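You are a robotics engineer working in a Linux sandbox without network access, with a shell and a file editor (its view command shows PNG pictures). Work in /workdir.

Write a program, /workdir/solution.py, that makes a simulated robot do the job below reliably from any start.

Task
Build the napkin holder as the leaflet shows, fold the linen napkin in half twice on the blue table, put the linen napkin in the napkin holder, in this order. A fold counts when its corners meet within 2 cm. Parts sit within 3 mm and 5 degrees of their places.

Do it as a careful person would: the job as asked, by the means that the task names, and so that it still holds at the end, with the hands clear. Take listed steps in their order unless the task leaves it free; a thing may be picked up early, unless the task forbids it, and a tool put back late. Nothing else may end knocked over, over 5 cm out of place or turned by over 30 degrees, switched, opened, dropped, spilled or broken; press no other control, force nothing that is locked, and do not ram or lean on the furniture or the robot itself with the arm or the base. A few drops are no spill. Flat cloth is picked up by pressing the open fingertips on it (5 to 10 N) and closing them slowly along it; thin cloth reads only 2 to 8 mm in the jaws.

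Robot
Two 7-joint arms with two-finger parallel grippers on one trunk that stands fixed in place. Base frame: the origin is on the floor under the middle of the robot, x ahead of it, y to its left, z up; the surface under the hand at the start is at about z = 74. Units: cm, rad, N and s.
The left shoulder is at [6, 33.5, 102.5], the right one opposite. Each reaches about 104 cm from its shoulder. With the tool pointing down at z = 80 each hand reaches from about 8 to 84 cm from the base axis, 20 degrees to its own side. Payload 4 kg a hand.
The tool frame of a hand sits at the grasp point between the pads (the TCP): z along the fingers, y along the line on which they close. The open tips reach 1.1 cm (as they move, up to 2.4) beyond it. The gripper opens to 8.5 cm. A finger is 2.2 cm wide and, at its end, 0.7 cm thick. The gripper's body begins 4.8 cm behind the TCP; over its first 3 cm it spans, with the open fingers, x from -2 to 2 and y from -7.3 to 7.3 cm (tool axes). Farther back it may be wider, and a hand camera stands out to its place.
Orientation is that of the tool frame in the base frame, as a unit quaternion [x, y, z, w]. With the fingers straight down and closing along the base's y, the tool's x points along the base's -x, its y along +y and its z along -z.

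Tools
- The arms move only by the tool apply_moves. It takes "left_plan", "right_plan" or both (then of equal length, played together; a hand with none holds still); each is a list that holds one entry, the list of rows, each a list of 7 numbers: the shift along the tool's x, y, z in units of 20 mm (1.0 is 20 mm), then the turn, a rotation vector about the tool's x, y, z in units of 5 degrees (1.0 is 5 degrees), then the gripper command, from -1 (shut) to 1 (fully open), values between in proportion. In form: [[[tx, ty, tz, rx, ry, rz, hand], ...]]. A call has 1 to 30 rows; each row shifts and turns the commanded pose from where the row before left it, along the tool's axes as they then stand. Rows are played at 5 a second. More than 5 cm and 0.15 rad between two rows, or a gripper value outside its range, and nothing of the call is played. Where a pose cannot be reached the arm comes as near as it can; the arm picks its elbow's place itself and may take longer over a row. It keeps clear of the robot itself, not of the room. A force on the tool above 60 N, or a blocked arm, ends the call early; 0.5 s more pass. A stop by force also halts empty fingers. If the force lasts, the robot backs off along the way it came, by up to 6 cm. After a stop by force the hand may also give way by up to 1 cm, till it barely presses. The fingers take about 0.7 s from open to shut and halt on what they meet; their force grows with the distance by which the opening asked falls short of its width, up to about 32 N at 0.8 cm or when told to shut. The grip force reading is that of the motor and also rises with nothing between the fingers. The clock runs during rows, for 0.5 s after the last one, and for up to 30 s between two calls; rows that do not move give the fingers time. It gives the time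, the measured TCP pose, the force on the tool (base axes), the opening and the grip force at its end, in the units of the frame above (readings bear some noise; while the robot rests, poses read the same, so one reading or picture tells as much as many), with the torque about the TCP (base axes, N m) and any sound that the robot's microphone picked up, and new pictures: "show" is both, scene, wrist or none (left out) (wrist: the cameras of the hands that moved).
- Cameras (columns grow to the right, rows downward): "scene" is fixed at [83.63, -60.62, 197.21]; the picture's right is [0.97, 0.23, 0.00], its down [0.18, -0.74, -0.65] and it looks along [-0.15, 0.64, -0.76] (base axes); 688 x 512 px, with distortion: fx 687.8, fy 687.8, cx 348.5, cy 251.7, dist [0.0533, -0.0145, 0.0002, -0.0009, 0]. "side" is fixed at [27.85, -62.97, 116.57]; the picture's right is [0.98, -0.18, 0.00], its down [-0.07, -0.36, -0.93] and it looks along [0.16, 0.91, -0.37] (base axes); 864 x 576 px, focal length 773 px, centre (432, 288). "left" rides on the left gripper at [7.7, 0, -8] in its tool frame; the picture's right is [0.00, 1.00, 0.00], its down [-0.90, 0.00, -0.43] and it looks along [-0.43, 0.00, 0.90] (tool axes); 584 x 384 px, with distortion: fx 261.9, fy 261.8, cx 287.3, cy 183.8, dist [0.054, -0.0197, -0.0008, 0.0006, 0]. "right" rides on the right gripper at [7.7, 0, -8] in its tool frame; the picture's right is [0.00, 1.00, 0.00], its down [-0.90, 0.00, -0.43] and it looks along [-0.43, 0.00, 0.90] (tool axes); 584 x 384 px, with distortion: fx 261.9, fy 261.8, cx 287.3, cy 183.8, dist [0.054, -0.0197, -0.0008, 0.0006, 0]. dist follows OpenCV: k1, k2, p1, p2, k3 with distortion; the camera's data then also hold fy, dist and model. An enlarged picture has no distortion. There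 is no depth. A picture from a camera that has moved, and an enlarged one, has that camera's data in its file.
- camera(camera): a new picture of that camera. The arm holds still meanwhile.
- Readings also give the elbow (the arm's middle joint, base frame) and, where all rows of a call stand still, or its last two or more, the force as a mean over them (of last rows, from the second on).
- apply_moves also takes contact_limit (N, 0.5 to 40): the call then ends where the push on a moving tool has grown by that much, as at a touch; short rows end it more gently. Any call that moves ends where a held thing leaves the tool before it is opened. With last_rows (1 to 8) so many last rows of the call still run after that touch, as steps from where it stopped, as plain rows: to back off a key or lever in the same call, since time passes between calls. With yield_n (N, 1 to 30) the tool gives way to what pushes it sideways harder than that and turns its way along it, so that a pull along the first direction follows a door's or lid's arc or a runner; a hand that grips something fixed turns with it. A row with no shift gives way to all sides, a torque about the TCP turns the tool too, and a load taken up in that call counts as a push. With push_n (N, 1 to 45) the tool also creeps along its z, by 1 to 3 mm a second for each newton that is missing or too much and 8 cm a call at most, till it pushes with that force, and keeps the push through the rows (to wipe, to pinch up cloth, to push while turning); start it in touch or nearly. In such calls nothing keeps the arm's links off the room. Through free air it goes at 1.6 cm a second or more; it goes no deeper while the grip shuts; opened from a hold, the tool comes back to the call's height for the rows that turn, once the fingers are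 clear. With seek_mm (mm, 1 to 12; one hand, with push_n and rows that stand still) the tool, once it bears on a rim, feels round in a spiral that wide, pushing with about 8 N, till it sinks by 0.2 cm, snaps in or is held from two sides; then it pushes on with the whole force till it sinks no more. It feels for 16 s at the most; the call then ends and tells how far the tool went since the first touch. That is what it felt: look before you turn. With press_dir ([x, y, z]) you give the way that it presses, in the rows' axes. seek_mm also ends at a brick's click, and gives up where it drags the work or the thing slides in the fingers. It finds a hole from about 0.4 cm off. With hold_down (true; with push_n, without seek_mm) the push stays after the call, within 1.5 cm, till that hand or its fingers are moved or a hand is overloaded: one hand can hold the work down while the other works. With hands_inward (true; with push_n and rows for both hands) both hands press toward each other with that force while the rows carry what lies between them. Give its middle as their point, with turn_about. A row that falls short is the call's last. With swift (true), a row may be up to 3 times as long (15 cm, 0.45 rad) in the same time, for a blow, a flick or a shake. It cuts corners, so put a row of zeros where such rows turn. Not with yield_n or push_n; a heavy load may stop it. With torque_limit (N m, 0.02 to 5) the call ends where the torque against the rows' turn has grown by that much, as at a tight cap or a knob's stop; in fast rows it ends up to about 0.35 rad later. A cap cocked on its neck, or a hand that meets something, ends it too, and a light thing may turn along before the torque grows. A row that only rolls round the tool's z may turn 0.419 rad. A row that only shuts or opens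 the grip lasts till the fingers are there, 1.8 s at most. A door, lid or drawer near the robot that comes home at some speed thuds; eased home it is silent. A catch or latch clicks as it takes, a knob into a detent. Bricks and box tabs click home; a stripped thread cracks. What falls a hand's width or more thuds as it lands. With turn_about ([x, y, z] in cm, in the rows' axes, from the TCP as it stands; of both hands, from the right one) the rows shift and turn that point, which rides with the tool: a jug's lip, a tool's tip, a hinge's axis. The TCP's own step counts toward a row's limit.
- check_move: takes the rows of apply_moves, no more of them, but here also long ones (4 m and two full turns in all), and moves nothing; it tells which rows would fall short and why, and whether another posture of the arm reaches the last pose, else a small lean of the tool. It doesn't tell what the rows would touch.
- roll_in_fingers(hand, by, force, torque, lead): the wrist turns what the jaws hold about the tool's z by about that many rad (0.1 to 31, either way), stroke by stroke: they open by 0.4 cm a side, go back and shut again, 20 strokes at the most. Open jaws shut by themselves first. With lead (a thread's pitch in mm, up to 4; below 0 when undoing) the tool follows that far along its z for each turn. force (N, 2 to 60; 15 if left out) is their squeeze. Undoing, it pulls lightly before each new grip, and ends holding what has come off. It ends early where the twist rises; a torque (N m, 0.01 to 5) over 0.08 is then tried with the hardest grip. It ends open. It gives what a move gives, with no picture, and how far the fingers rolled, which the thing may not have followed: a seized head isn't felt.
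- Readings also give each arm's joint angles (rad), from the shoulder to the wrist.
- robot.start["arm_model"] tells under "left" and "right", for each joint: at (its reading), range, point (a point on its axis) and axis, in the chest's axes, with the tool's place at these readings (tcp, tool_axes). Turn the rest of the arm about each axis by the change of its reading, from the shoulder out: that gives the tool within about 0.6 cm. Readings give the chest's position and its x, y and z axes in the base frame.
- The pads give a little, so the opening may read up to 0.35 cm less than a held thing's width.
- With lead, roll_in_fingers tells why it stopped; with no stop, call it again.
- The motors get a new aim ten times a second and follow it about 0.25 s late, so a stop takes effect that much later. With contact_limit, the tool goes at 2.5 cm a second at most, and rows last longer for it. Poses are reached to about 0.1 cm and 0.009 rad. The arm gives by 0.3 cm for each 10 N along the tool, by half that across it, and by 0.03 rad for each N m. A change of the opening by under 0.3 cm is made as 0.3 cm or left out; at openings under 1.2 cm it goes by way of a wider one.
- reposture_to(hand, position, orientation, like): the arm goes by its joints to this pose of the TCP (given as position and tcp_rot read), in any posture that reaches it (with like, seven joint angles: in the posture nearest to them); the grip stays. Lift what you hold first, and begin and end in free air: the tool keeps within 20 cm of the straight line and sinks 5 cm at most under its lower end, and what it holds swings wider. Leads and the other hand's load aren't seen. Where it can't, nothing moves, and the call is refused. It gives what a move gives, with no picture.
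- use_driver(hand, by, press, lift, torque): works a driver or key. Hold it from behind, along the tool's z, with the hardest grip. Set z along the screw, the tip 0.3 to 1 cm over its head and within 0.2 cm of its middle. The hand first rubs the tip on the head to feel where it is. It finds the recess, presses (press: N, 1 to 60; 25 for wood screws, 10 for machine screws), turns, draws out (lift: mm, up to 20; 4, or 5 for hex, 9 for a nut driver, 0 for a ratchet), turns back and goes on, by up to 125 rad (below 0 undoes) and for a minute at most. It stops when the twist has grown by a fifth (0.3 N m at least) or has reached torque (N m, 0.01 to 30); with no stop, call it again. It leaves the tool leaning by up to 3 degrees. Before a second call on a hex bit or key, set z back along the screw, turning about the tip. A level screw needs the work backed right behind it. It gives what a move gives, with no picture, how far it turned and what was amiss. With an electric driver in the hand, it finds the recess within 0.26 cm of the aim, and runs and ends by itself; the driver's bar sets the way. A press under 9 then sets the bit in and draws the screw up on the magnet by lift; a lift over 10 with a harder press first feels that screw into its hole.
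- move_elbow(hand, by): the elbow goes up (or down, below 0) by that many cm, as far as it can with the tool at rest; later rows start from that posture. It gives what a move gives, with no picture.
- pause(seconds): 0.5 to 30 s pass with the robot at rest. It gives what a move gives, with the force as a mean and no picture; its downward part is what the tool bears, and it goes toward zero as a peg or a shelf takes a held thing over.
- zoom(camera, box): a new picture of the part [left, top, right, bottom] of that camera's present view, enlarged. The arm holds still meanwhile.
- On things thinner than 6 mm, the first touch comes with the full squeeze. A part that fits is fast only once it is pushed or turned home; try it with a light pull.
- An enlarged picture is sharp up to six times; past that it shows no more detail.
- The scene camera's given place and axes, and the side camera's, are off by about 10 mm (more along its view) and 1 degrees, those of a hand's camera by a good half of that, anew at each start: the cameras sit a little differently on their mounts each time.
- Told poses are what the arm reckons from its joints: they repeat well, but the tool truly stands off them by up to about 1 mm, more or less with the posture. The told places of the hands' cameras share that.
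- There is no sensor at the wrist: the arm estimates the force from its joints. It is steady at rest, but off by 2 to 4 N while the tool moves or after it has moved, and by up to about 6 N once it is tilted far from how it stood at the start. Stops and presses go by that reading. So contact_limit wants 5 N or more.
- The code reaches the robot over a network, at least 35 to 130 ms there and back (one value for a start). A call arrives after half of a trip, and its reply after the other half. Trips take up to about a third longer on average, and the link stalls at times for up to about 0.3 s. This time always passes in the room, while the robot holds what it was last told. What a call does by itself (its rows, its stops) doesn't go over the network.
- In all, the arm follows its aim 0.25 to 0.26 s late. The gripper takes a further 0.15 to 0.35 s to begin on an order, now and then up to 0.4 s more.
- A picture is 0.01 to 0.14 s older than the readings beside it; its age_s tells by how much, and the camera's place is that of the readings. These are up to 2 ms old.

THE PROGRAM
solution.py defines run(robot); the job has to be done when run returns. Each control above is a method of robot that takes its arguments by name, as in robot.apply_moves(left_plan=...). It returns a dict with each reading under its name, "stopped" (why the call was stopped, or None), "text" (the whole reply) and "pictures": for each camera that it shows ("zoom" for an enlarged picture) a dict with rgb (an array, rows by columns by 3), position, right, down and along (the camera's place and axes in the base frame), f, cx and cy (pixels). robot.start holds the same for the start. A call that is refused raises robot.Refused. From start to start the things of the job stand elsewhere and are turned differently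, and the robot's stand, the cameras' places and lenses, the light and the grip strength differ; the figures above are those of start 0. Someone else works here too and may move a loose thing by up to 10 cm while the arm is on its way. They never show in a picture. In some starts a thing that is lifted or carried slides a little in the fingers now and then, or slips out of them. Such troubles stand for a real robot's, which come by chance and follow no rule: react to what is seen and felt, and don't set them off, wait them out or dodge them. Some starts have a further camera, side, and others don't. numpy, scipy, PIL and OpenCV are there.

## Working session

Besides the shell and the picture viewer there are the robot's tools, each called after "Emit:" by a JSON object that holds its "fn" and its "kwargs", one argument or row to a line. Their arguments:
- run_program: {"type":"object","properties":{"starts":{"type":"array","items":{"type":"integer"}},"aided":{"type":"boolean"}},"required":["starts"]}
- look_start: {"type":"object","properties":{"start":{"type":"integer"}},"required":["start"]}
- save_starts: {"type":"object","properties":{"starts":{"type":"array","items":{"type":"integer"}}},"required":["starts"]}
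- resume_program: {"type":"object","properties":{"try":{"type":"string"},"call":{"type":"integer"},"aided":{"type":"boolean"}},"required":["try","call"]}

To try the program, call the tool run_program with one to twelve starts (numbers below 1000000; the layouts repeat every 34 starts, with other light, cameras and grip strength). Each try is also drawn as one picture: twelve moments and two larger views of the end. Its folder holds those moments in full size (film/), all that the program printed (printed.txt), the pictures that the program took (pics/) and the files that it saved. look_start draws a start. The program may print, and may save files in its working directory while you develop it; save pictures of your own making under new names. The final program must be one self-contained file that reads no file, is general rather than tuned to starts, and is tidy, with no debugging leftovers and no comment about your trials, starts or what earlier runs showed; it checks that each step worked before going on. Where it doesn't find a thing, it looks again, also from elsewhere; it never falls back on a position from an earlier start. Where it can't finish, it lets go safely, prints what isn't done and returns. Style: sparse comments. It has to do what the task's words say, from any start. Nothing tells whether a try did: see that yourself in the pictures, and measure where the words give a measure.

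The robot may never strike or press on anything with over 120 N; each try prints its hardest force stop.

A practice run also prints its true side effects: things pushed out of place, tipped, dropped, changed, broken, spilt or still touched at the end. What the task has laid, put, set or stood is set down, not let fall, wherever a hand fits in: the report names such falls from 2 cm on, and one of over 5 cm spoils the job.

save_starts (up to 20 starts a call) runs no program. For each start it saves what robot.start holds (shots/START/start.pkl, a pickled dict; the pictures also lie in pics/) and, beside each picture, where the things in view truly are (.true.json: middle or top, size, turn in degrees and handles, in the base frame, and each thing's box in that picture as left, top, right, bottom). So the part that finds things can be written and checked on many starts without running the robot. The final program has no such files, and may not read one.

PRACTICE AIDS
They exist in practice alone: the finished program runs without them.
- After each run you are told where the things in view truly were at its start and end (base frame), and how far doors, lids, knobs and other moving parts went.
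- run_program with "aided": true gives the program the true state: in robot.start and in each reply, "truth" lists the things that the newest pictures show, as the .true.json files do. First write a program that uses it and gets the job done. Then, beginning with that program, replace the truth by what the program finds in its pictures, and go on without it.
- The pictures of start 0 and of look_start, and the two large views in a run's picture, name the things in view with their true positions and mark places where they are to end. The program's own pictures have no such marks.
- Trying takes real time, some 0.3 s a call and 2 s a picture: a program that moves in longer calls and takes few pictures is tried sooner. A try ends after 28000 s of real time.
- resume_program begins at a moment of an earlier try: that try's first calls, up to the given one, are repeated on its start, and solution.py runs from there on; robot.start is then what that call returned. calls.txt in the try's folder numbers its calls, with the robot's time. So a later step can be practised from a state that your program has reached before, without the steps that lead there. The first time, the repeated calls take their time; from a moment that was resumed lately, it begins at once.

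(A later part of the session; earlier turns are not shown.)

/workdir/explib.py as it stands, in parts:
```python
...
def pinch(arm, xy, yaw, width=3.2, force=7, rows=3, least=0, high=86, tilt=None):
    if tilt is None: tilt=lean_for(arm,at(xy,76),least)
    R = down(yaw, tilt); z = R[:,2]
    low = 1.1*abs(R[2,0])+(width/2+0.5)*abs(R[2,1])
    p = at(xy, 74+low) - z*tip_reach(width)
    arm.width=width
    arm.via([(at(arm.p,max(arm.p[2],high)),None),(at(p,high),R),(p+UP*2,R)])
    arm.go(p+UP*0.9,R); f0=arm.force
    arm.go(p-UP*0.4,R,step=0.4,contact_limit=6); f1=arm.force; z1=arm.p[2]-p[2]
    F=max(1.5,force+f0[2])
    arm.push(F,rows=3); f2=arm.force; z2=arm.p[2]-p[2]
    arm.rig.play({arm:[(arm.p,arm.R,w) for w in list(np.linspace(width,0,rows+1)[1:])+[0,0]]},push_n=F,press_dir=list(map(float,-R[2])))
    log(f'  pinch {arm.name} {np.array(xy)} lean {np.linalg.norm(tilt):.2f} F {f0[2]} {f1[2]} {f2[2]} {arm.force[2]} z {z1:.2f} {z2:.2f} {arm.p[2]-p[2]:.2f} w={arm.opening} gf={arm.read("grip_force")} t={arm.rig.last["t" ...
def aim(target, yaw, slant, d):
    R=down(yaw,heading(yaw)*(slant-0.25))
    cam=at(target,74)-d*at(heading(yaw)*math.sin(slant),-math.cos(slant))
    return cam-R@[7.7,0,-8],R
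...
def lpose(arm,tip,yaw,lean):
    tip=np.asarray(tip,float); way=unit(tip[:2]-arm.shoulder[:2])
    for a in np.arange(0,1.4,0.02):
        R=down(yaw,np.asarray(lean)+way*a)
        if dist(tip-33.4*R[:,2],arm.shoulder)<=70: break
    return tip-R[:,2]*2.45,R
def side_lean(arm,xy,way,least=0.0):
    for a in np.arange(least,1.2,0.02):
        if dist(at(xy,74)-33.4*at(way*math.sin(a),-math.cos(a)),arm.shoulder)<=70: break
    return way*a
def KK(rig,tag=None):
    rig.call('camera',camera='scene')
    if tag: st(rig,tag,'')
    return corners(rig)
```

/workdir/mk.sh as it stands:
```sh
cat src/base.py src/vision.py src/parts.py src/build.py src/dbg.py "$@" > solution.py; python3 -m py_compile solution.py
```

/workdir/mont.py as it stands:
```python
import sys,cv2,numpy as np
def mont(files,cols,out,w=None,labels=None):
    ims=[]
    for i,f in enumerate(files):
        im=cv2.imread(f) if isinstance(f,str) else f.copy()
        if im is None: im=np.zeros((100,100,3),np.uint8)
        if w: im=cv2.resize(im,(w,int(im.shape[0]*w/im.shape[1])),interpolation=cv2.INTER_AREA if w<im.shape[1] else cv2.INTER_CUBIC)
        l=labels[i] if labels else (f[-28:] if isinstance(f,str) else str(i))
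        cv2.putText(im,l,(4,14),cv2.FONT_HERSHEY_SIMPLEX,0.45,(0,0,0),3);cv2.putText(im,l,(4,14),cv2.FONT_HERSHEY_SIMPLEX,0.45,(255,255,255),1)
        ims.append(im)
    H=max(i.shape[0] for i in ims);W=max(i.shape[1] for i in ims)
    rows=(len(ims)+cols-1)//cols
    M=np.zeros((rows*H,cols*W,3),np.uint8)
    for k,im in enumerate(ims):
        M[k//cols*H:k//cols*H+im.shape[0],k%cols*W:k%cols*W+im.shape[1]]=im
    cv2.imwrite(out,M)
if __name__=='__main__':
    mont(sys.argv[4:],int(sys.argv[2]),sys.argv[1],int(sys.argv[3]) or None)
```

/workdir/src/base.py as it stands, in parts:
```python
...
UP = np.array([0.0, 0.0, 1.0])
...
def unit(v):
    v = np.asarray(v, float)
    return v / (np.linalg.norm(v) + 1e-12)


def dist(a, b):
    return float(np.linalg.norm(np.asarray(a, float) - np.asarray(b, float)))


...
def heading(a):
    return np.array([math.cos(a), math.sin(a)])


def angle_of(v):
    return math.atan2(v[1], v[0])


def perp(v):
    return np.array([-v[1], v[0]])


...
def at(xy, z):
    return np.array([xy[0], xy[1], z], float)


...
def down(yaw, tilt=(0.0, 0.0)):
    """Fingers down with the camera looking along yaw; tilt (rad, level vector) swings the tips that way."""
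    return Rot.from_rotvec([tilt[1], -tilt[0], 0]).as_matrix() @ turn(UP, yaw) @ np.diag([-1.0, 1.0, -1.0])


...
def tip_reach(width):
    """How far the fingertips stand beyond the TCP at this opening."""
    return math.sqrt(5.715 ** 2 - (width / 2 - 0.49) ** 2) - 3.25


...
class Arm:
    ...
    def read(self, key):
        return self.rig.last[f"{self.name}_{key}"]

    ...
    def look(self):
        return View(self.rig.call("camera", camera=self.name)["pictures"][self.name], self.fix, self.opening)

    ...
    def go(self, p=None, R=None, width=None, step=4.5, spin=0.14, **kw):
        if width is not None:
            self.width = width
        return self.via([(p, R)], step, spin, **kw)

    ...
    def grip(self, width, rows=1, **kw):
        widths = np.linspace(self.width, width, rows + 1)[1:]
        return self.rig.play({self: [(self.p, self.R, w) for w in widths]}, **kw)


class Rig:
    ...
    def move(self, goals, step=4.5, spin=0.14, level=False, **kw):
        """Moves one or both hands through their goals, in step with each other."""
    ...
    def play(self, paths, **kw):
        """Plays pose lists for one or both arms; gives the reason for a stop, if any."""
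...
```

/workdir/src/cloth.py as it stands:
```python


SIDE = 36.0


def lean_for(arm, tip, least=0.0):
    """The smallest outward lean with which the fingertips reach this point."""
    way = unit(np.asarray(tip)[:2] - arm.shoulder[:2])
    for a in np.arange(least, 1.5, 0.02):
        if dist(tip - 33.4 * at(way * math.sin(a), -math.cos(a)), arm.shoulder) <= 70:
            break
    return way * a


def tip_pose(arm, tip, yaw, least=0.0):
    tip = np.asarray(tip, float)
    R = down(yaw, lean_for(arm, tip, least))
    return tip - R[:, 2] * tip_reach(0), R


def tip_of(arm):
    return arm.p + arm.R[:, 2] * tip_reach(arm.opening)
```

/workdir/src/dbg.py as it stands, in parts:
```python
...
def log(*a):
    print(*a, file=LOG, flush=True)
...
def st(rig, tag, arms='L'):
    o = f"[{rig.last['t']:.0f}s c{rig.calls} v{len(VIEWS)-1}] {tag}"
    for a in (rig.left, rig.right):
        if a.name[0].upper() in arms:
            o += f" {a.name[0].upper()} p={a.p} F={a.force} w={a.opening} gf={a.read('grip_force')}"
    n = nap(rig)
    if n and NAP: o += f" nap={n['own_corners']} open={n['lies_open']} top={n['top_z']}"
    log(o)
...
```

View /workdir/v/a.jpg

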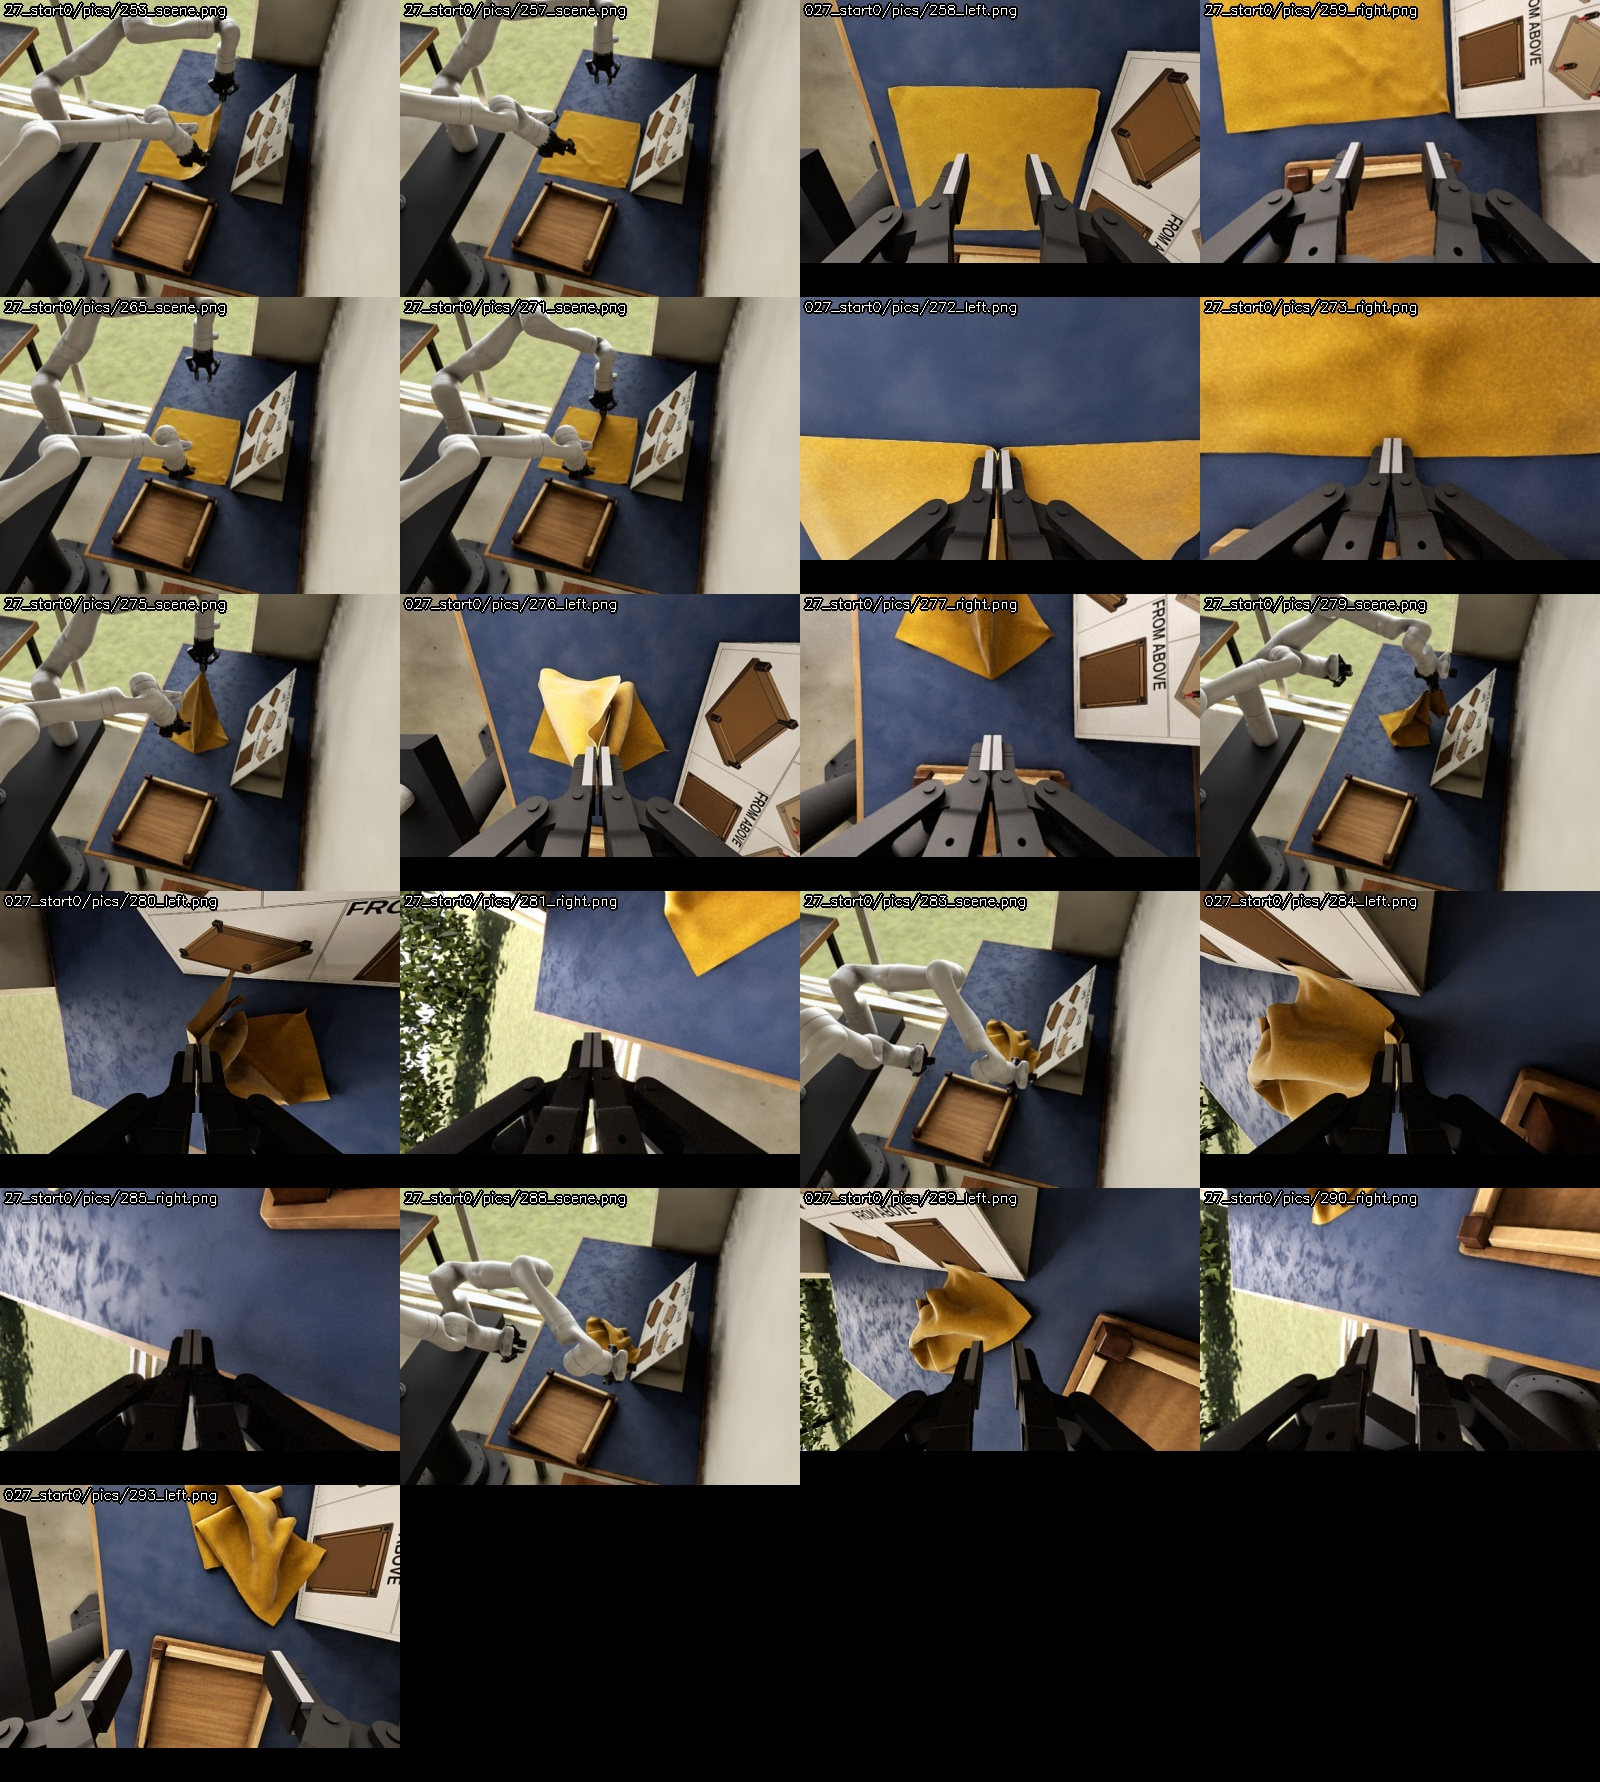

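```bash
cd /workdir && python3 - <<'E'
s=open('explib.py').read()
s=s.replace("    p = at(xy, 74+low) - z*tip_reach(width)\n","    edge = R[:,0]*np.clip(-R[2,0]*8,-1,1)*1.0\n    p = at(xy-edge[:2], 74+low) - z*tip_reach(width)\n")
open('explib.py','w').write(s)
E
cat > exp.py <<'E'
def run(robot):
    rig = Rig(robot); L = rig.left; Rt = rig.right
    near=34.5; y0=27; L.width=Rt.width=4
    K=lambda t=None: KK(rig,t)
    def run_(ws,step): rig.move({L:[w[0] for w in ws],Rt:[w[1] for w in ws]},step=step)
    k=K()
    A,B=k[1,:2],k[0,:2]; u=unit(B-A); n=-perp(u)
    pinch(Rt,A+n*17.7+u*0.6,angle_of(n)-H,3.8,8,high=84,tilt=side_lean(Rt,A+n*17.7,u))
    k=K(); B=k[0,:2]
    pinch(L,B+n*17.7-u*0.7,angle_of(n)-H,3.8,8,high=84)
    K('pinched'); log('calls',rig.calls)
    if min(L.opening,Rt.opening)<0.05: return
    Ln=dist(tip_of(L),tip_of(Rt))+0.2; log(Ln); r=tip_of(Rt)[:2]; a0=angle_of(u)
    def hold(c,a,h,back,sr=0.3,sl=0.0):
        u=heading(a); d=-perp(u)
        return lpose(L,at(np.array(c)+u*Ln,74+h),a-2*H,-d*back-u*sl), lpose(Rt,at(c,74+h),a-2*H,-d*back+u*sr)
    run_([hold(r,a0,8,0),hold(r,a0,23,0)],2); K('lifted'); L.look(); Rt.look(); log('calls',rig.calls)
    x0=near+2.5; y1=27
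    run_([hold((near+8,y1+14),0.8,24,0.1),hold((x0,y1+30),0,22,0.3,sl=-0.2)],3); K('turned'); L.look(); Rt.look()
    run_([hold((x0,y1+27),0,18,0.3,sl=-0.2),hold((x0,y1+18),0,14,0.3,sl=-0.2),hold((x0,y1+8),0,6,0.3,sl=-0.2),hold((x0,y1),0,1.6,0.3,sl=-0.2)],2); K('laid'); L.look(); Rt.look(); log('calls',rig.calls)
    d=np.array([0,-1.0,0])
    rig.play({a:[(a.p+d*s,a.R,w) for s,w in ((0,0.5),(0,1.0),(0.2,1.4),(0.5,1.8),(0.8,2),(1.0,2))] for a in (L,Rt)})
    rig.move({a:[(a.p+d*2+UP*1.5,None),(a.p+d*3+UP*12,None)] for a in (L,Rt)},step=1.5); K('up'); L.look(); Rt.look(); log('calls',rig.calls)
    Rt.go((36,0,105),down(-2.2))
    L.go(*aim((near+20,y1+9),-H,0.0,38),width=8.5); L.look(); log('calls',rig.calls)
E
sh mk.sh src/cloth.py explib.py exp.py
```

```text
(no output)
```

Emit:
{"fn": "resume_program", "kwargs": {
  "try": "027_start0",
  "call": 214,
  "aided": true
}}

```text
start 0: the program ran to its end; ended at 440 s after 33 calls; force stops 0; side effects: none; picture: runs/028_start0/film.png
truly, at the start (base frame, cm): napkin holder middle [56.6, 6.3, 74.9], turned -6.0 degrees; corner post middle [38.2, 51.1, 76.4], turned 84.0 degrees; corner post middle [47.1, 35.6, 76.4], turned -125.0 degrees; corner post middle [53.5, 60.1, 76.4], turned 125.0 degrees; corner post middle [42.2, 47.5, 76.4], turned -111.0 degrees; side slat middle [56.8, 28.4, 75.8], turned -163.0 degrees; side slat middle [47.7, 41.4, 75.8], turned 179.0 degrees; side slat middle [65.4, 47.4, 75.8], turned -89.0 degrees; linen napkin middle [57.0, 71.2, 76.2], its own corners [[57.9, 68.5, 74.6], [64.5, 63.5, 74.9], [65.4, 71.6, 77.6], [42.3, 77.5, 74.2]], 24% lying open; blue table top [68.5, 49.0, 74.0], turned 180.0 degrees; napkin holder top [56.6, 6.3, 75.8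], turned -6.0 degrees
truly, at the end (base frame, cm): napkin holder middle [56.6, 6.3, 74.9], turned -6.0 degrees; corner post middle [43.2, -4.6, 77.0], turned 84.0 degrees; corner post middle [70.1, 17.1, 77.0], turned 174.0 degrees; corner post middle [67.5, -7.2, 77.0], turned 84.0 degrees; corner post middle [45.8, 19.7, 77.0], turned -96.0 degrees; side slat middle [68.7, 4.9, 76.7], turned -96.0 degrees; side slat middle [58.0, 18.4, 76.7], turned 174.0 degrees; side slat middle [44.5, 7.5, 76.7], turned -96.0 degrees; linen napkin middle [53.2, 34.3, 74.2], its own corners [[71.0, 42.4, 74.1], [35.7, 43.1, 74.5], [35.1, 42.1, 74.4], [70.8, 42.5, 74.1]], 51% lying open; blue table top [68.5, 49.0, 74.0], turned 180.0 degrees; napkin holder top [56.6, 6.3, 75.8], turned -6.0 degrees; leaflet middle [85.2, 46.1, 87.3], turned -91.0 degrees
```

```bash
cd /workdir; cat runs/028_start0/log.txt | cut -c1-260; python3 mont.py v/a.jpg 4 360 $(ls runs/028_start0/pics/*.png | tail -n +4)
```

```text
  pinch right [56.1  26.85] lean 0.34 F 0.1 0.4 7.0 8.3 z -0.02 -0.03 0.12 w=0.44 gf=4.1 t=397.7
  pinch left [56.39 60.45] lean 0.00 F 1.1 3.3 8.8 8.7 z 0.13 0.11 0.25 w=0.23 gf=3.9 t=411.2
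[411s c13 v-1] pinched nap=[[40.6, 62.0, 74.1], [40.0, 26.5, 74.1], [72.1, 26.3, 74.8], [71.3, 61.7, 75.8]] open=0.91 top=75.9
calls 13
32.59782502822482
[415s c15 v-1] lifted nap=[[57.1, 61.9, 80.9], [55.7, 26.9, 80.6], [58.0, 26.8, 80.8], [58.5, 61.7, 81.3]] open=0.1 top=98.3
calls 17
[422s c19 v1] turned nap=[[70.5, 55.9, 80.4], [35.6, 57.9, 80.7], [35.5, 55.7, 79.9], [70.4, 54.8, 80.4]] open=0.1 top=97.3
[427s c23 v3] laid nap=[[71.0, 42.4, 74.1], [35.7, 43.1, 74.5], [35.0, 42.1, 74.3], [70.8, 42.5, 74.1]] open=0.49 top=76.7
calls 25
[434s c28 v5] up nap=[[71.0, 42.4, 74.1], [35.7, 43.1, 74.5], [35.1, 42.1, 74.4], [70.8, 42.5, 74.1]] open=0.51 top=75.4
calls 30
calls 33
```

View /workdir/v/a.jpg

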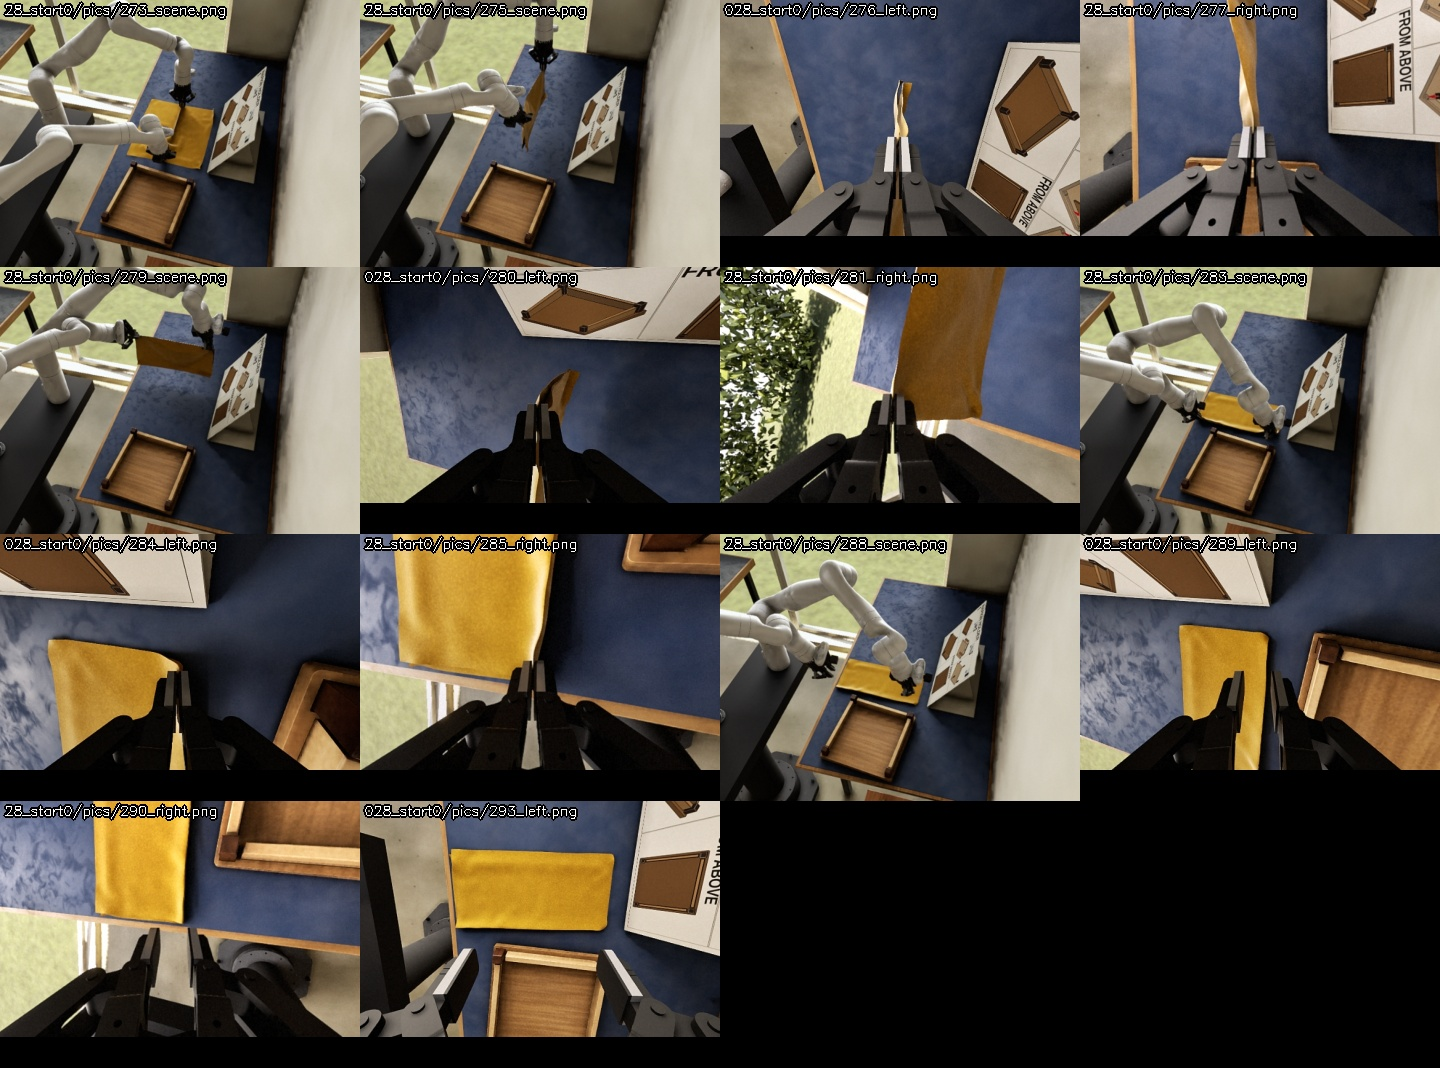

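```bash
cd /workdir && cat > exp.py <<'E'
def spread(k): return max(dist(a,b) for a in k for b in k)
def run(robot):
    rig = Rig(robot); L = rig.left; Rt = rig.right
    near=34.5; y0=27; L.width=Rt.width=2
    K=lambda t=None: KK(rig,t)
    def run_(ws,step): rig.move({L:[w[0] for w in ws],Rt:[w[1] for w in ws]},step=step)
    k=K()
    A,B=(k[1,:2]+k[2,:2])/2,(k[0,:2]+k[3,:2])/2; n=unit(B-A); u=perp(n); M=(A+B)/2
    L.go((48,60,100),down(-H))
    pinch(Rt,M-u*15.8,angle_of(n)-H,5,8,high=86,tilt=side_lean(Rt,M-u*15.8,u,0.3))
    k=K('r'); A,B=(k[1,:2]+k[2,:2])/2,(k[0,:2]+k[3,:2])/2; M=(A+B)/2
    pinch(L,M-u*1.0,angle_of(n)-H,5,8,high=84)
    K('pinched'); L.look(); Rt.look(); log('calls',rig.calls)
    if min(L.opening,Rt.opening)<0.05: return
    Ln=dist(tip_of(L),tip_of(Rt))+0.1; log(Ln); r=tip_of(Rt)[:2]; a0=angle_of(u)
    def hold(c,a,h,back,sr=0.3,sl=0.0):
        u=heading(a); d=-perp(u)
        return lpose(L,at(np.array(c)+u*Ln,74+h),a-2*H,-d*back-u*sl), lpose(Rt,at(c,74+h),a-2*H,-d*back+u*sr)
    run_([hold(r,a0,8,0),hold(r,a0,22,0)],2); K('lifted'); L.look(); log('calls',rig.calls)
    y1=28
    run_([hold((near-4,y1),H,22,0),hold((near-3,y1),H,10,0),hold((near+8,y1),H,6,0.2),hold((near+22,y1),H,1.8,0.3)],2); K('laid'); L.look(); Rt.look(); log('calls',rig.calls)
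    d=np.array([1.0,0,0])
    def let_go(d):
        rig.play({a:[(a.p+d*s,a.R,w) for s,w in ((0,0.6),(0,1.2),(0.2,1.6),(0.5,2.0),(0.8,2.2),(1.0,2.2))] for a in (L,Rt)})
        rig.move({a:[(a.p+d*2+UP*1.5,None),(a.p+d*2+UP*12,None)] for a in (L,Rt)},step=1.5)
    let_go(d); k=K('up'); L.look(); Rt.look(); log('spread',spread(k),'calls',rig.calls)
    C=k.mean(0)[:2]; u=np.array([0,1.0]); n=d[:2]
    if abs(C[1]-y1)>8: C=C-u*17.4
    S=C+n*15.6
    pinch(Rt,S+u*1.2,-H,5,8,high=84,tilt=side_lean(Rt,S,u,0.3))
    pinch(L,S+u*16.4,-H,5,8,high=84); K('pinched'); L.look(); Rt.look(); log('calls',rig.calls)
    Ln=dist(tip_of(L),tip_of(Rt))+0.1; log(Ln); r=tip_of(Rt)[:2]
    run_([hold(r-n*3,H,8,0),hold(r-n*8,H,26,0)],2); k=K('lifted'); L.look(); log('spread',spread(k),'calls',rig.calls)
    c=np.array([56.6,6.3]); a=H-math.radians(6); u=heading(a); n=-perp(u); c0=c-u*Ln/2
    run_([hold(c0-n*17,a,26,0),hold(c0-n*16,a,14,0),hold(c0-n*4,a,10,0.1),hold(c0+n*5,a,6,0.2),hold(c0+n*7.3,a,3.6,0.2)],2); k=K('in'); L.look(); Rt.look(); log('spread',spread(k),'calls',rig.calls)
    rig.play({a:[(a.p,a.R,w) for w in (0.6,1.2,1.8,2.4,2.4)] for a in (L,Rt)})
    rig.move({a:[(a.p+UP*14,None)] for a in (L,Rt)},step=1.5); k=K('end'); L.look(); Rt.look(); log('spread',spread(k),'calls',rig.calls)
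E
sh mk.sh src/cloth.py explib.py exp.py
```

```text
(no output)
```

Emit:
{"fn": "resume_program", "kwargs": {
  "try": "028_start0",
  "call": 244,
  "aided": true
}}

```text
start 0: the program ran to its end; ended at 531 s after 55 calls; force stops 0; side effects: none; picture: runs/029_start0/film.png
truly, at the start (base frame, cm): napkin holder middle [56.6, 6.3, 74.9], turned -6.0 degrees; corner post middle [38.2, 51.1, 76.4], turned 84.0 degrees; corner post middle [47.1, 35.6, 76.4], turned -125.0 degrees; corner post middle [53.5, 60.1, 76.4], turned 125.0 degrees; corner post middle [42.2, 47.5, 76.4], turned -111.0 degrees; side slat middle [56.8, 28.4, 75.8], turned -163.0 degrees; side slat middle [47.7, 41.4, 75.8], turned 179.0 degrees; side slat middle [65.4, 47.4, 75.8], turned -89.0 degrees; linen napkin middle [57.0, 71.2, 76.2], its own corners [[57.9, 68.5, 74.6], [64.5, 63.5, 74.9], [65.4, 71.6, 77.6], [42.3, 77.5, 74.2]], 24% lying open; blue table top [68.5, 49.0, 74.0], turned 180.0 degrees; napkin holder top [56.6, 6.3, 75.8], turned -6.0 degrees
truly, at the end (base frame, cm): napkin holder middle [56.6, 6.3, 74.9], turned -6.0 degrees; corner post middle [43.1, -4.6, 77.0], turned 84.0 degrees; corner post middle [70.1, 17.1, 77.0], turned 174.0 degrees; corner post middle [67.5, -7.2, 77.0], turned 84.0 degrees; corner post middle [45.8, 19.7, 77.0], turned -96.0 degrees; side slat middle [68.7, 4.9, 76.7], turned -96.0 degrees; side slat middle [58.0, 18.4, 76.7], turned 174.0 degrees; side slat middle [44.5, 7.5, 76.7], turned -96.0 degrees; linen napkin middle [52.6, -2.6, 77.3], its own corners [[51.3, 3.4, 77.4], [52.4, 4.3, 75.9], [38.0, -10.4, 74.3], [42.2, 5.5, 76.8]], 26% lying open; blue table top [68.5, 49.0,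 74.0], turned 180.0 degrees; napkin holder top [56.6, 6.3, 75.8], turned -6.0 degrees; leaflet middle [85.2, 46.1, 87.3], turned -91.0 degrees; radio middle [88.8, -32.9, 83.6], turned -83.0 degrees
```

```bash
cd /workdir; cat runs/029_start0/log.txt | cut -c1-260; python3 mont.py v/a.jpg 4 380 runs/029_start0/v0*.png
```

```text
  pinch right [53.08 26.73] lean 0.30 F -1.7 -1.2 5.7 6.2 z 0.16 0.13 0.42 w=0.67 gf=3.0 t=454.1
[454s c8 v-1] r nap=[[70.7, 41.2, 74.1], [35.9, 41.2, 74.5], [35.4, 40.1, 74.4], [70.6, 41.6, 74.1]] open=0.47 top=75.8
  pinch left [53.15 40.03] lean 0.00 F 2.9 4.1 10.8 10.9 z 0.19 0.16 0.50 w=1.07 gf=29.2 t=464.4
[464s c14 v-1] pinched nap=[[69.0, 42.5, 74.1], [38.3, 43.3, 74.2], [37.4, 42.4, 74.5], [68.9, 42.9, 74.1]] open=0.45 top=76.2
calls 16
12.167352171492501
[468s c18 v1] lifted nap=[[52.7, 42.3, 79.7], [52.3, 43.5, 80.9], [50.2, 36.5, 74.1], [55.1, 25.2, 74.1]] open=0.11 top=97.3
calls 19
[476s c22 v2] laid nap=[[42.4, 43.6, 74.6], [43.6, 44.8, 74.1], [34.1, 34.7, 74.6], [36.9, 18.6, 74.1]] open=0.33 top=78.1
calls 24
[483s c27 v4] up nap=[[42.4, 43.8, 74.6], [43.5, 45.0, 74.1], [34.1, 34.7, 74.6], [36.8, 18.6, 74.1]] open=0.36 top=78.1
spread 27.23692346796899 calls 29
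  pinch right [54.8  36.73] lean 0.60 F 1.9 1.3 8.2 10.1 z 0.09 0.08 0.34 w=0.27 gf=3.9 t=497.8
  pinch left [54.8  51.92] lean 0.00 F 1.4 2.5 9.7 8.9 z 0.01 -0.01 0.32 w=0.0 gf=1.1 t=512.3
[512s c40 v6] pinched nap=[[45.1, 45.2, 74.6], [46.6, 46.2, 74.1], [34.8, 35.6, 74.6], [36.7, 19.3, 74.1]] open=0.33 top=77.9
calls 42
14.089202556599373
   STOP stopped in row 3 (left hand): the held thing left the tool; the commanded pose is now the measured one
[514s c44 v8] lifted nap=[[45.1, 45.2, 74.6], [46.9, 46.2, 74.1], [34.8, 35.6, 74.6], [36.7, 19.3, 74.1]] open=0.31 top=79.3
spread 28.76890682664185 calls 45
[525s c48 v9] in nap=[[51.8, 3.1, 77.6], [52.8, 4.0, 75.9], [38.2, -10.6, 74.4], [42.3, 5.5, 76.8]] open=0.24 top=81.1
spread 20.701932276963902 calls 50
[530s c53 v11] end nap=[[51.3, 3.4, 77.4], [52.4, 4.3, 75.9], [38.0, -10.4, 74.3], [42.2, 5.5, 76.8]] open=0.26 top=81.1
spread 20.640009689920205 calls 55
```

View /workdir/v/a.jpg

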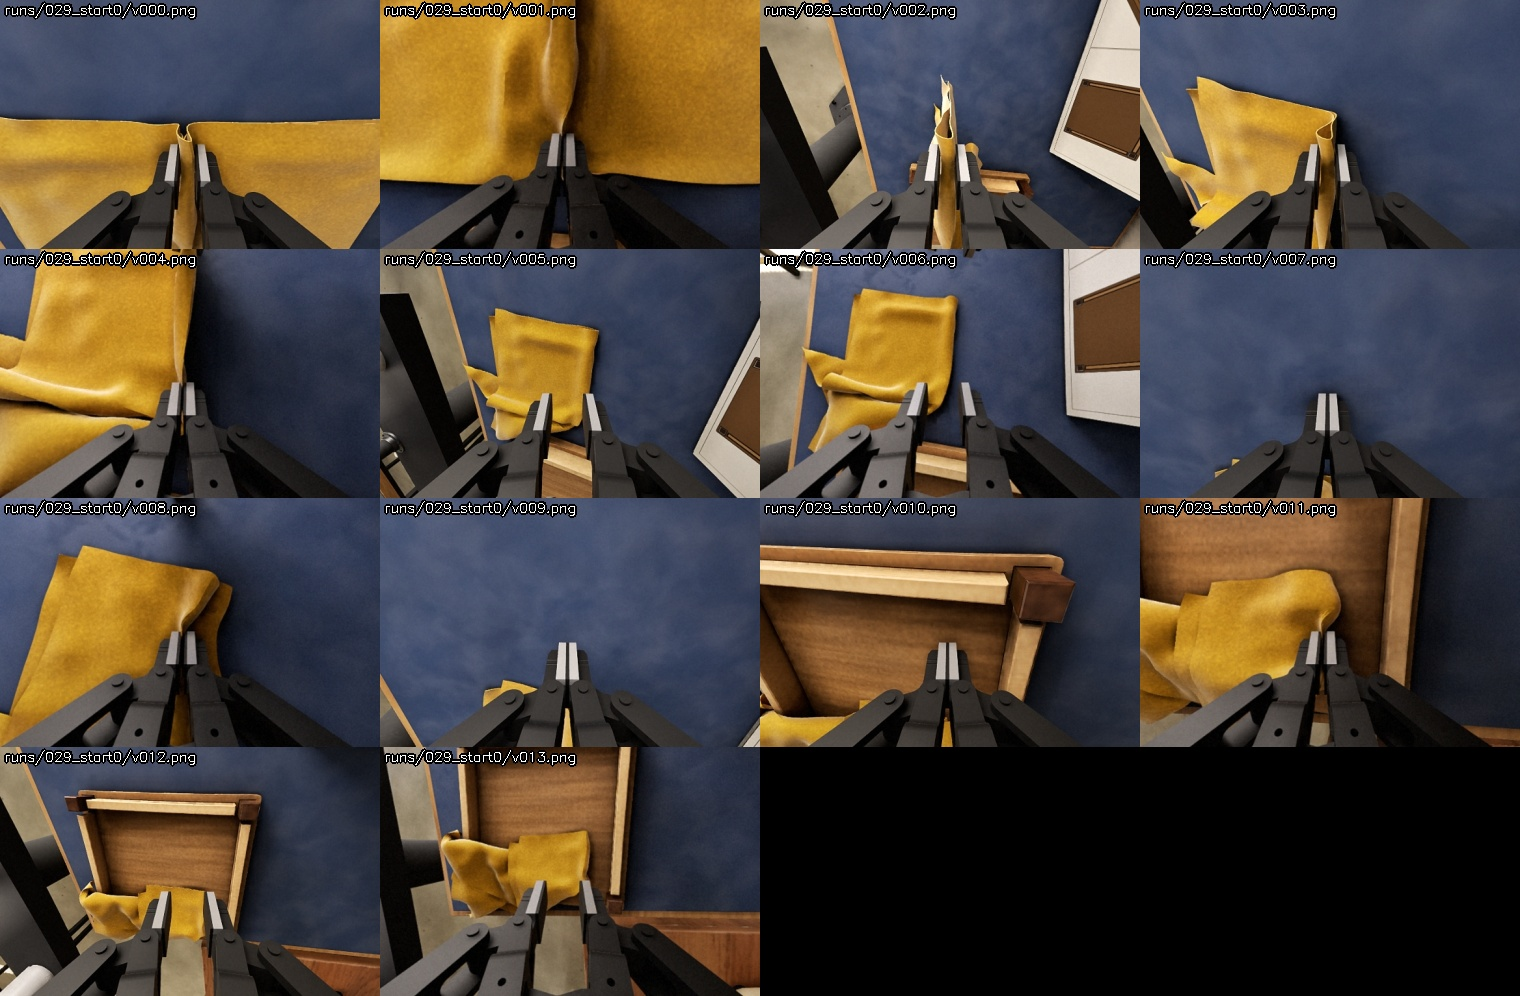

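```bash
cd /workdir && sed -n '245,262p' runs/029_start0/calls.txt | tr '\n' ';'; echo; sed -n '215,228p' runs/027_start0/calls.txt | tr '\n' ';'; echo; grep -h "pinch " runs/02[3-6]_start0/log.txt | cut -c1-150; python3 - <<'E'
import cv2
a=cv2.imread('runs/029_start0/v000.png')[150:300,200:380]; b=cv2.imread('runs/029_start0/v002.png')[110:260,200:380]; c=cv2.imread('runs/029_start0/v003.png')[150:300,200:380]
import numpy as np
cv2.imwrite('v/a.jpg',cv2.resize(np.hstack([a,b,c]),None,fx=2.5,fy=2.5,interpolation=cv2.INTER_CUBIC))
E
```

```text
245 434.1 s camera;246 437.5 s apply_moves;247 442.3 s apply_moves;248 443.1 s apply_moves;249 444.9 s apply_moves;250 446.1 s apply_moves;251 454.1 s apply_moves;252 454.3 s camera;253 457.3 s apply_moves;254 458.1 s apply_moves;255 459.7 s apply_moves;256 460.9 s apply_moves;257 464.4 s apply_moves;258 464.6 s camera;259 464.7 s camera;260 464.9 s camera;261 467.8 s apply_moves;262 467.9 s camera;
215 386.4 s apply_moves;216 387.3 s apply_moves;217 389.0 s apply_moves;218 390.3 s apply_moves;219 393.7 s apply_moves;220 393.8 s camera;221 395.7 s apply_moves;222 396.5 s apply_moves;223 398.2 s apply_moves;224 399.4 s apply_moves;225 402.8 s apply_moves;226 402.9 s camera;227 403.1 s camera;228 403.3 s camera;
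  pinch right [47.99 24.57] lean 0.06 F -1.7 -1.0 7.0 6.9 z -0.05 -0.08 0.07 w=0.17 gf=31.9 t=348.7
  pinch left [40.65 57.72] lean 0.00 F 2.5 2.7 8.8 10.4 z 0.12 0.07 0.24 w=0.4 gf=5.1 t=363.6
  pinch left [42.8  60.49] lean 0.35 F 4.8 3.6 12.8 11.9 z 0.12 0.09 0.21 w=0.21 gf=32.1 t=405.5
  pinch left [39.52 59.45] lean 0.00 F 2.4 2.1 11.9 9.5 z 0.18 0.13 0.34 w=1.05 gf=28.7 t=407.4
  pinch left [38.51 30.25] lean 0.00 F 2.7 2.9 10.8 10.8 z 0.17 0.12 0.63 w=0.71 gf=24.1 t=425.1
  pinch left [38.8  60.03] lean 0.00 F 2.7 2.8 9.5 10.4 z 0.18 0.11 0.33 w=0.48 gf=5.8 t=447.7
  pinch left [40.25 30.21] lean 0.00 F 1.8 2.3 8.2 9.3 z 0.17 0.12 0.52 w=0.36 gf=8.9 t=474.4
  pinch left [37.3 57.8] lean 0.00 F 2.9 2.5 12.4 11.8 z 0.18 0.14 0.72 w=0.27 gf=10.5 t=497.4
  pinch left [35.84 31.99] lean 0.00 F 2.3 2.8 15.0 13.9 z 0.22 0.15 0.36 w=0.4 gf=4.6 t=518.9
  pinch left [38.05 56.9 ] lean 0.00 F 1.0 1.0 9.3 9.9 z 0.16 0.13 0.55 w=1.05 gf=30.2 t=536.0
  pinch left [34.14 32.97] lean 0.00 F 1.1 1.7 8.5 9.0 z 0.18 0.13 0.42 w=0.53 gf=4.2 t=557.3
```

View /workdir/v/a.jpg

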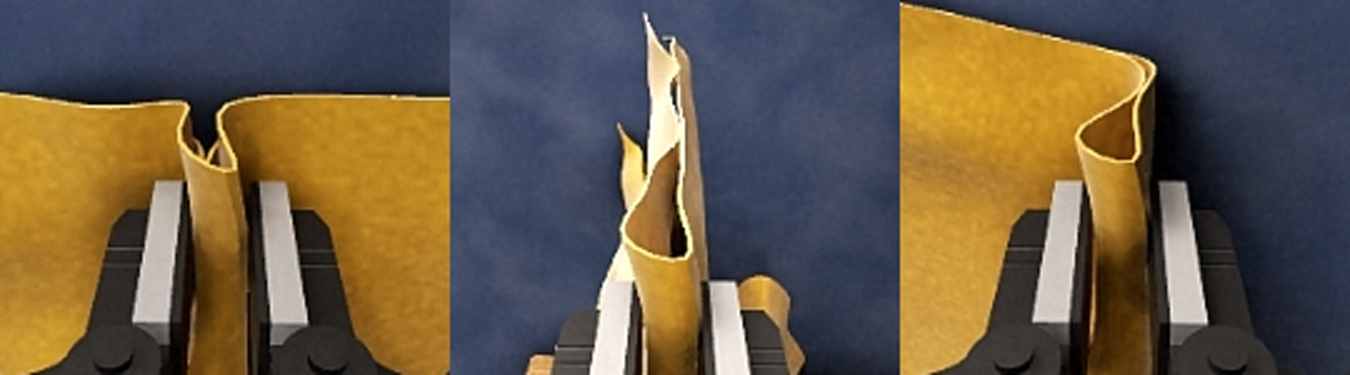

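```bash
cd /workdir && cat > exp.py <<'E'
def run(robot):
    rig = Rig(robot); L = rig.left; Rt = rig.right
    near=34.5; y0=27; L.width=Rt.width=2
    K=lambda t=None: KK(rig,t)
    Rt.go((30,-10,105),down(-2.2))
    for w,sh,ob,F,inside in ((5,0,0,8,0.8),(5,0.25,0,8,0.8),(5,-0.25,0,8,0.8),(5,0.55,0,8,0.8),(5,-0.55,0,8,0.8),(4,0,0,8,0.8),(6.2,0,0,8,0.8),(7.5,0,0,8,0.8),(5,0,0.3,8,1.2),(5,0.55,0.3,8,1.2),(5,0,-0.3,8,1.2),(5,0.55,-0.3,8,1.2),(5,0,0,5,0.8),(5,0,0,8,0.3)):
        k=K(); A,B=(k[1,:2]+k[2,:2])/2,(k[0,:2]+k[3,:2])/2; n=unit(B-A); u=perp(n); M=(A+B)/2
        log(w,sh,ob,F,inside,'before',k[[1,2,0,3],:2].ravel())
        pinch(L,M-u*inside+n*sh,angle_of(n)-H+ob,w,F,high=78.5 if L.p[2]<82 else 84)
        L.grip(0,rows=2); k1=K(); L.look(); log('   w',L.opening,L.read('grip_force'),'moved',(k1-k)[[1,2,0,3],0])
        rig.play({L:[(L.p,L.R,x) for x in list(np.linspace(0,w,5)[1:])+[w]]},push_n=F,press_dir=list(map(float,-L.R[2])))
        L.go(L.p+UP*2)
    st(rig,'end','')
E
sh mk.sh src/cloth.py explib.py exp.py
```

```text
(no output)
```

Emit:
{"fn": "resume_program", "kwargs": {
  "try": "028_start0",
  "call": 244,
  "aided": true
}}

```text
start 0: the program ran to its end; ended at 641 s after 155 calls; force stops 0; side effects: none; picture: runs/030_start0/film.png
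truly, at the start (base frame, cm): napkin holder middle [56.6, 6.3, 74.9], turned -6.0 degrees; corner post middle [38.2, 51.1, 76.4], turned 84.0 degrees; corner post middle [47.1, 35.6, 76.4], turned -125.0 degrees; corner post middle [53.5, 60.1, 76.4], turned 125.0 degrees; corner post middle [42.2, 47.5, 76.4], turned -111.0 degrees; side slat middle [56.8, 28.4, 75.8], turned -163.0 degrees; side slat middle [47.7, 41.4, 75.8], turned 179.0 degrees; side slat middle [65.4, 47.4, 75.8], turned -89.0 degrees; linen napkin middle [57.0, 71.2, 76.2], its own corners [[57.9, 68.5, 74.6], [64.5, 63.5, 74.9], [65.4, 71.6, 77.6], [42.3, 77.5, 74.2]], 24% lying open; blue table top [68.5, 49.0, 74.0], turned 180.0 degrees; napkin holder top [56.6, 6.3, 75.8], turned -6.0 degrees
truly, at the end (base frame, cm): napkin holder middle [56.6, 6.3, 74.9], turned -6.0 degrees; corner post middle [43.2, -4.6, 77.0], turned 84.0 degrees; corner post middle [70.1, 17.1, 77.0], turned 174.0 degrees; corner post middle [67.5, -7.2, 77.0], turned 84.0 degrees; corner post middle [45.8, 19.7, 77.0], turned -96.0 degrees; side slat middle [68.7, 4.9, 76.7], turned -96.0 degrees; side slat middle [58.0, 18.4, 76.7], turned 174.0 degrees; side slat middle [44.5, 7.5, 76.7], turned -96.0 degrees; linen napkin middle [54.5, 38.4, 74.4], its own corners [[67.1, 48.4, 74.1], [43.0, 49.8, 74.1], [41.1, 48.6, 74.6], [69.8, 46.3, 74.1]], 46% lying open; blue table top [68.5, 49.0, 74.0], turned 180.0 degrees; napkin holder top [56.6, 6.3, 75.8], turned -6.0 degrees; leaflet middle [85.2, 46.1, 87.3], turned -91.0 degrees
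```

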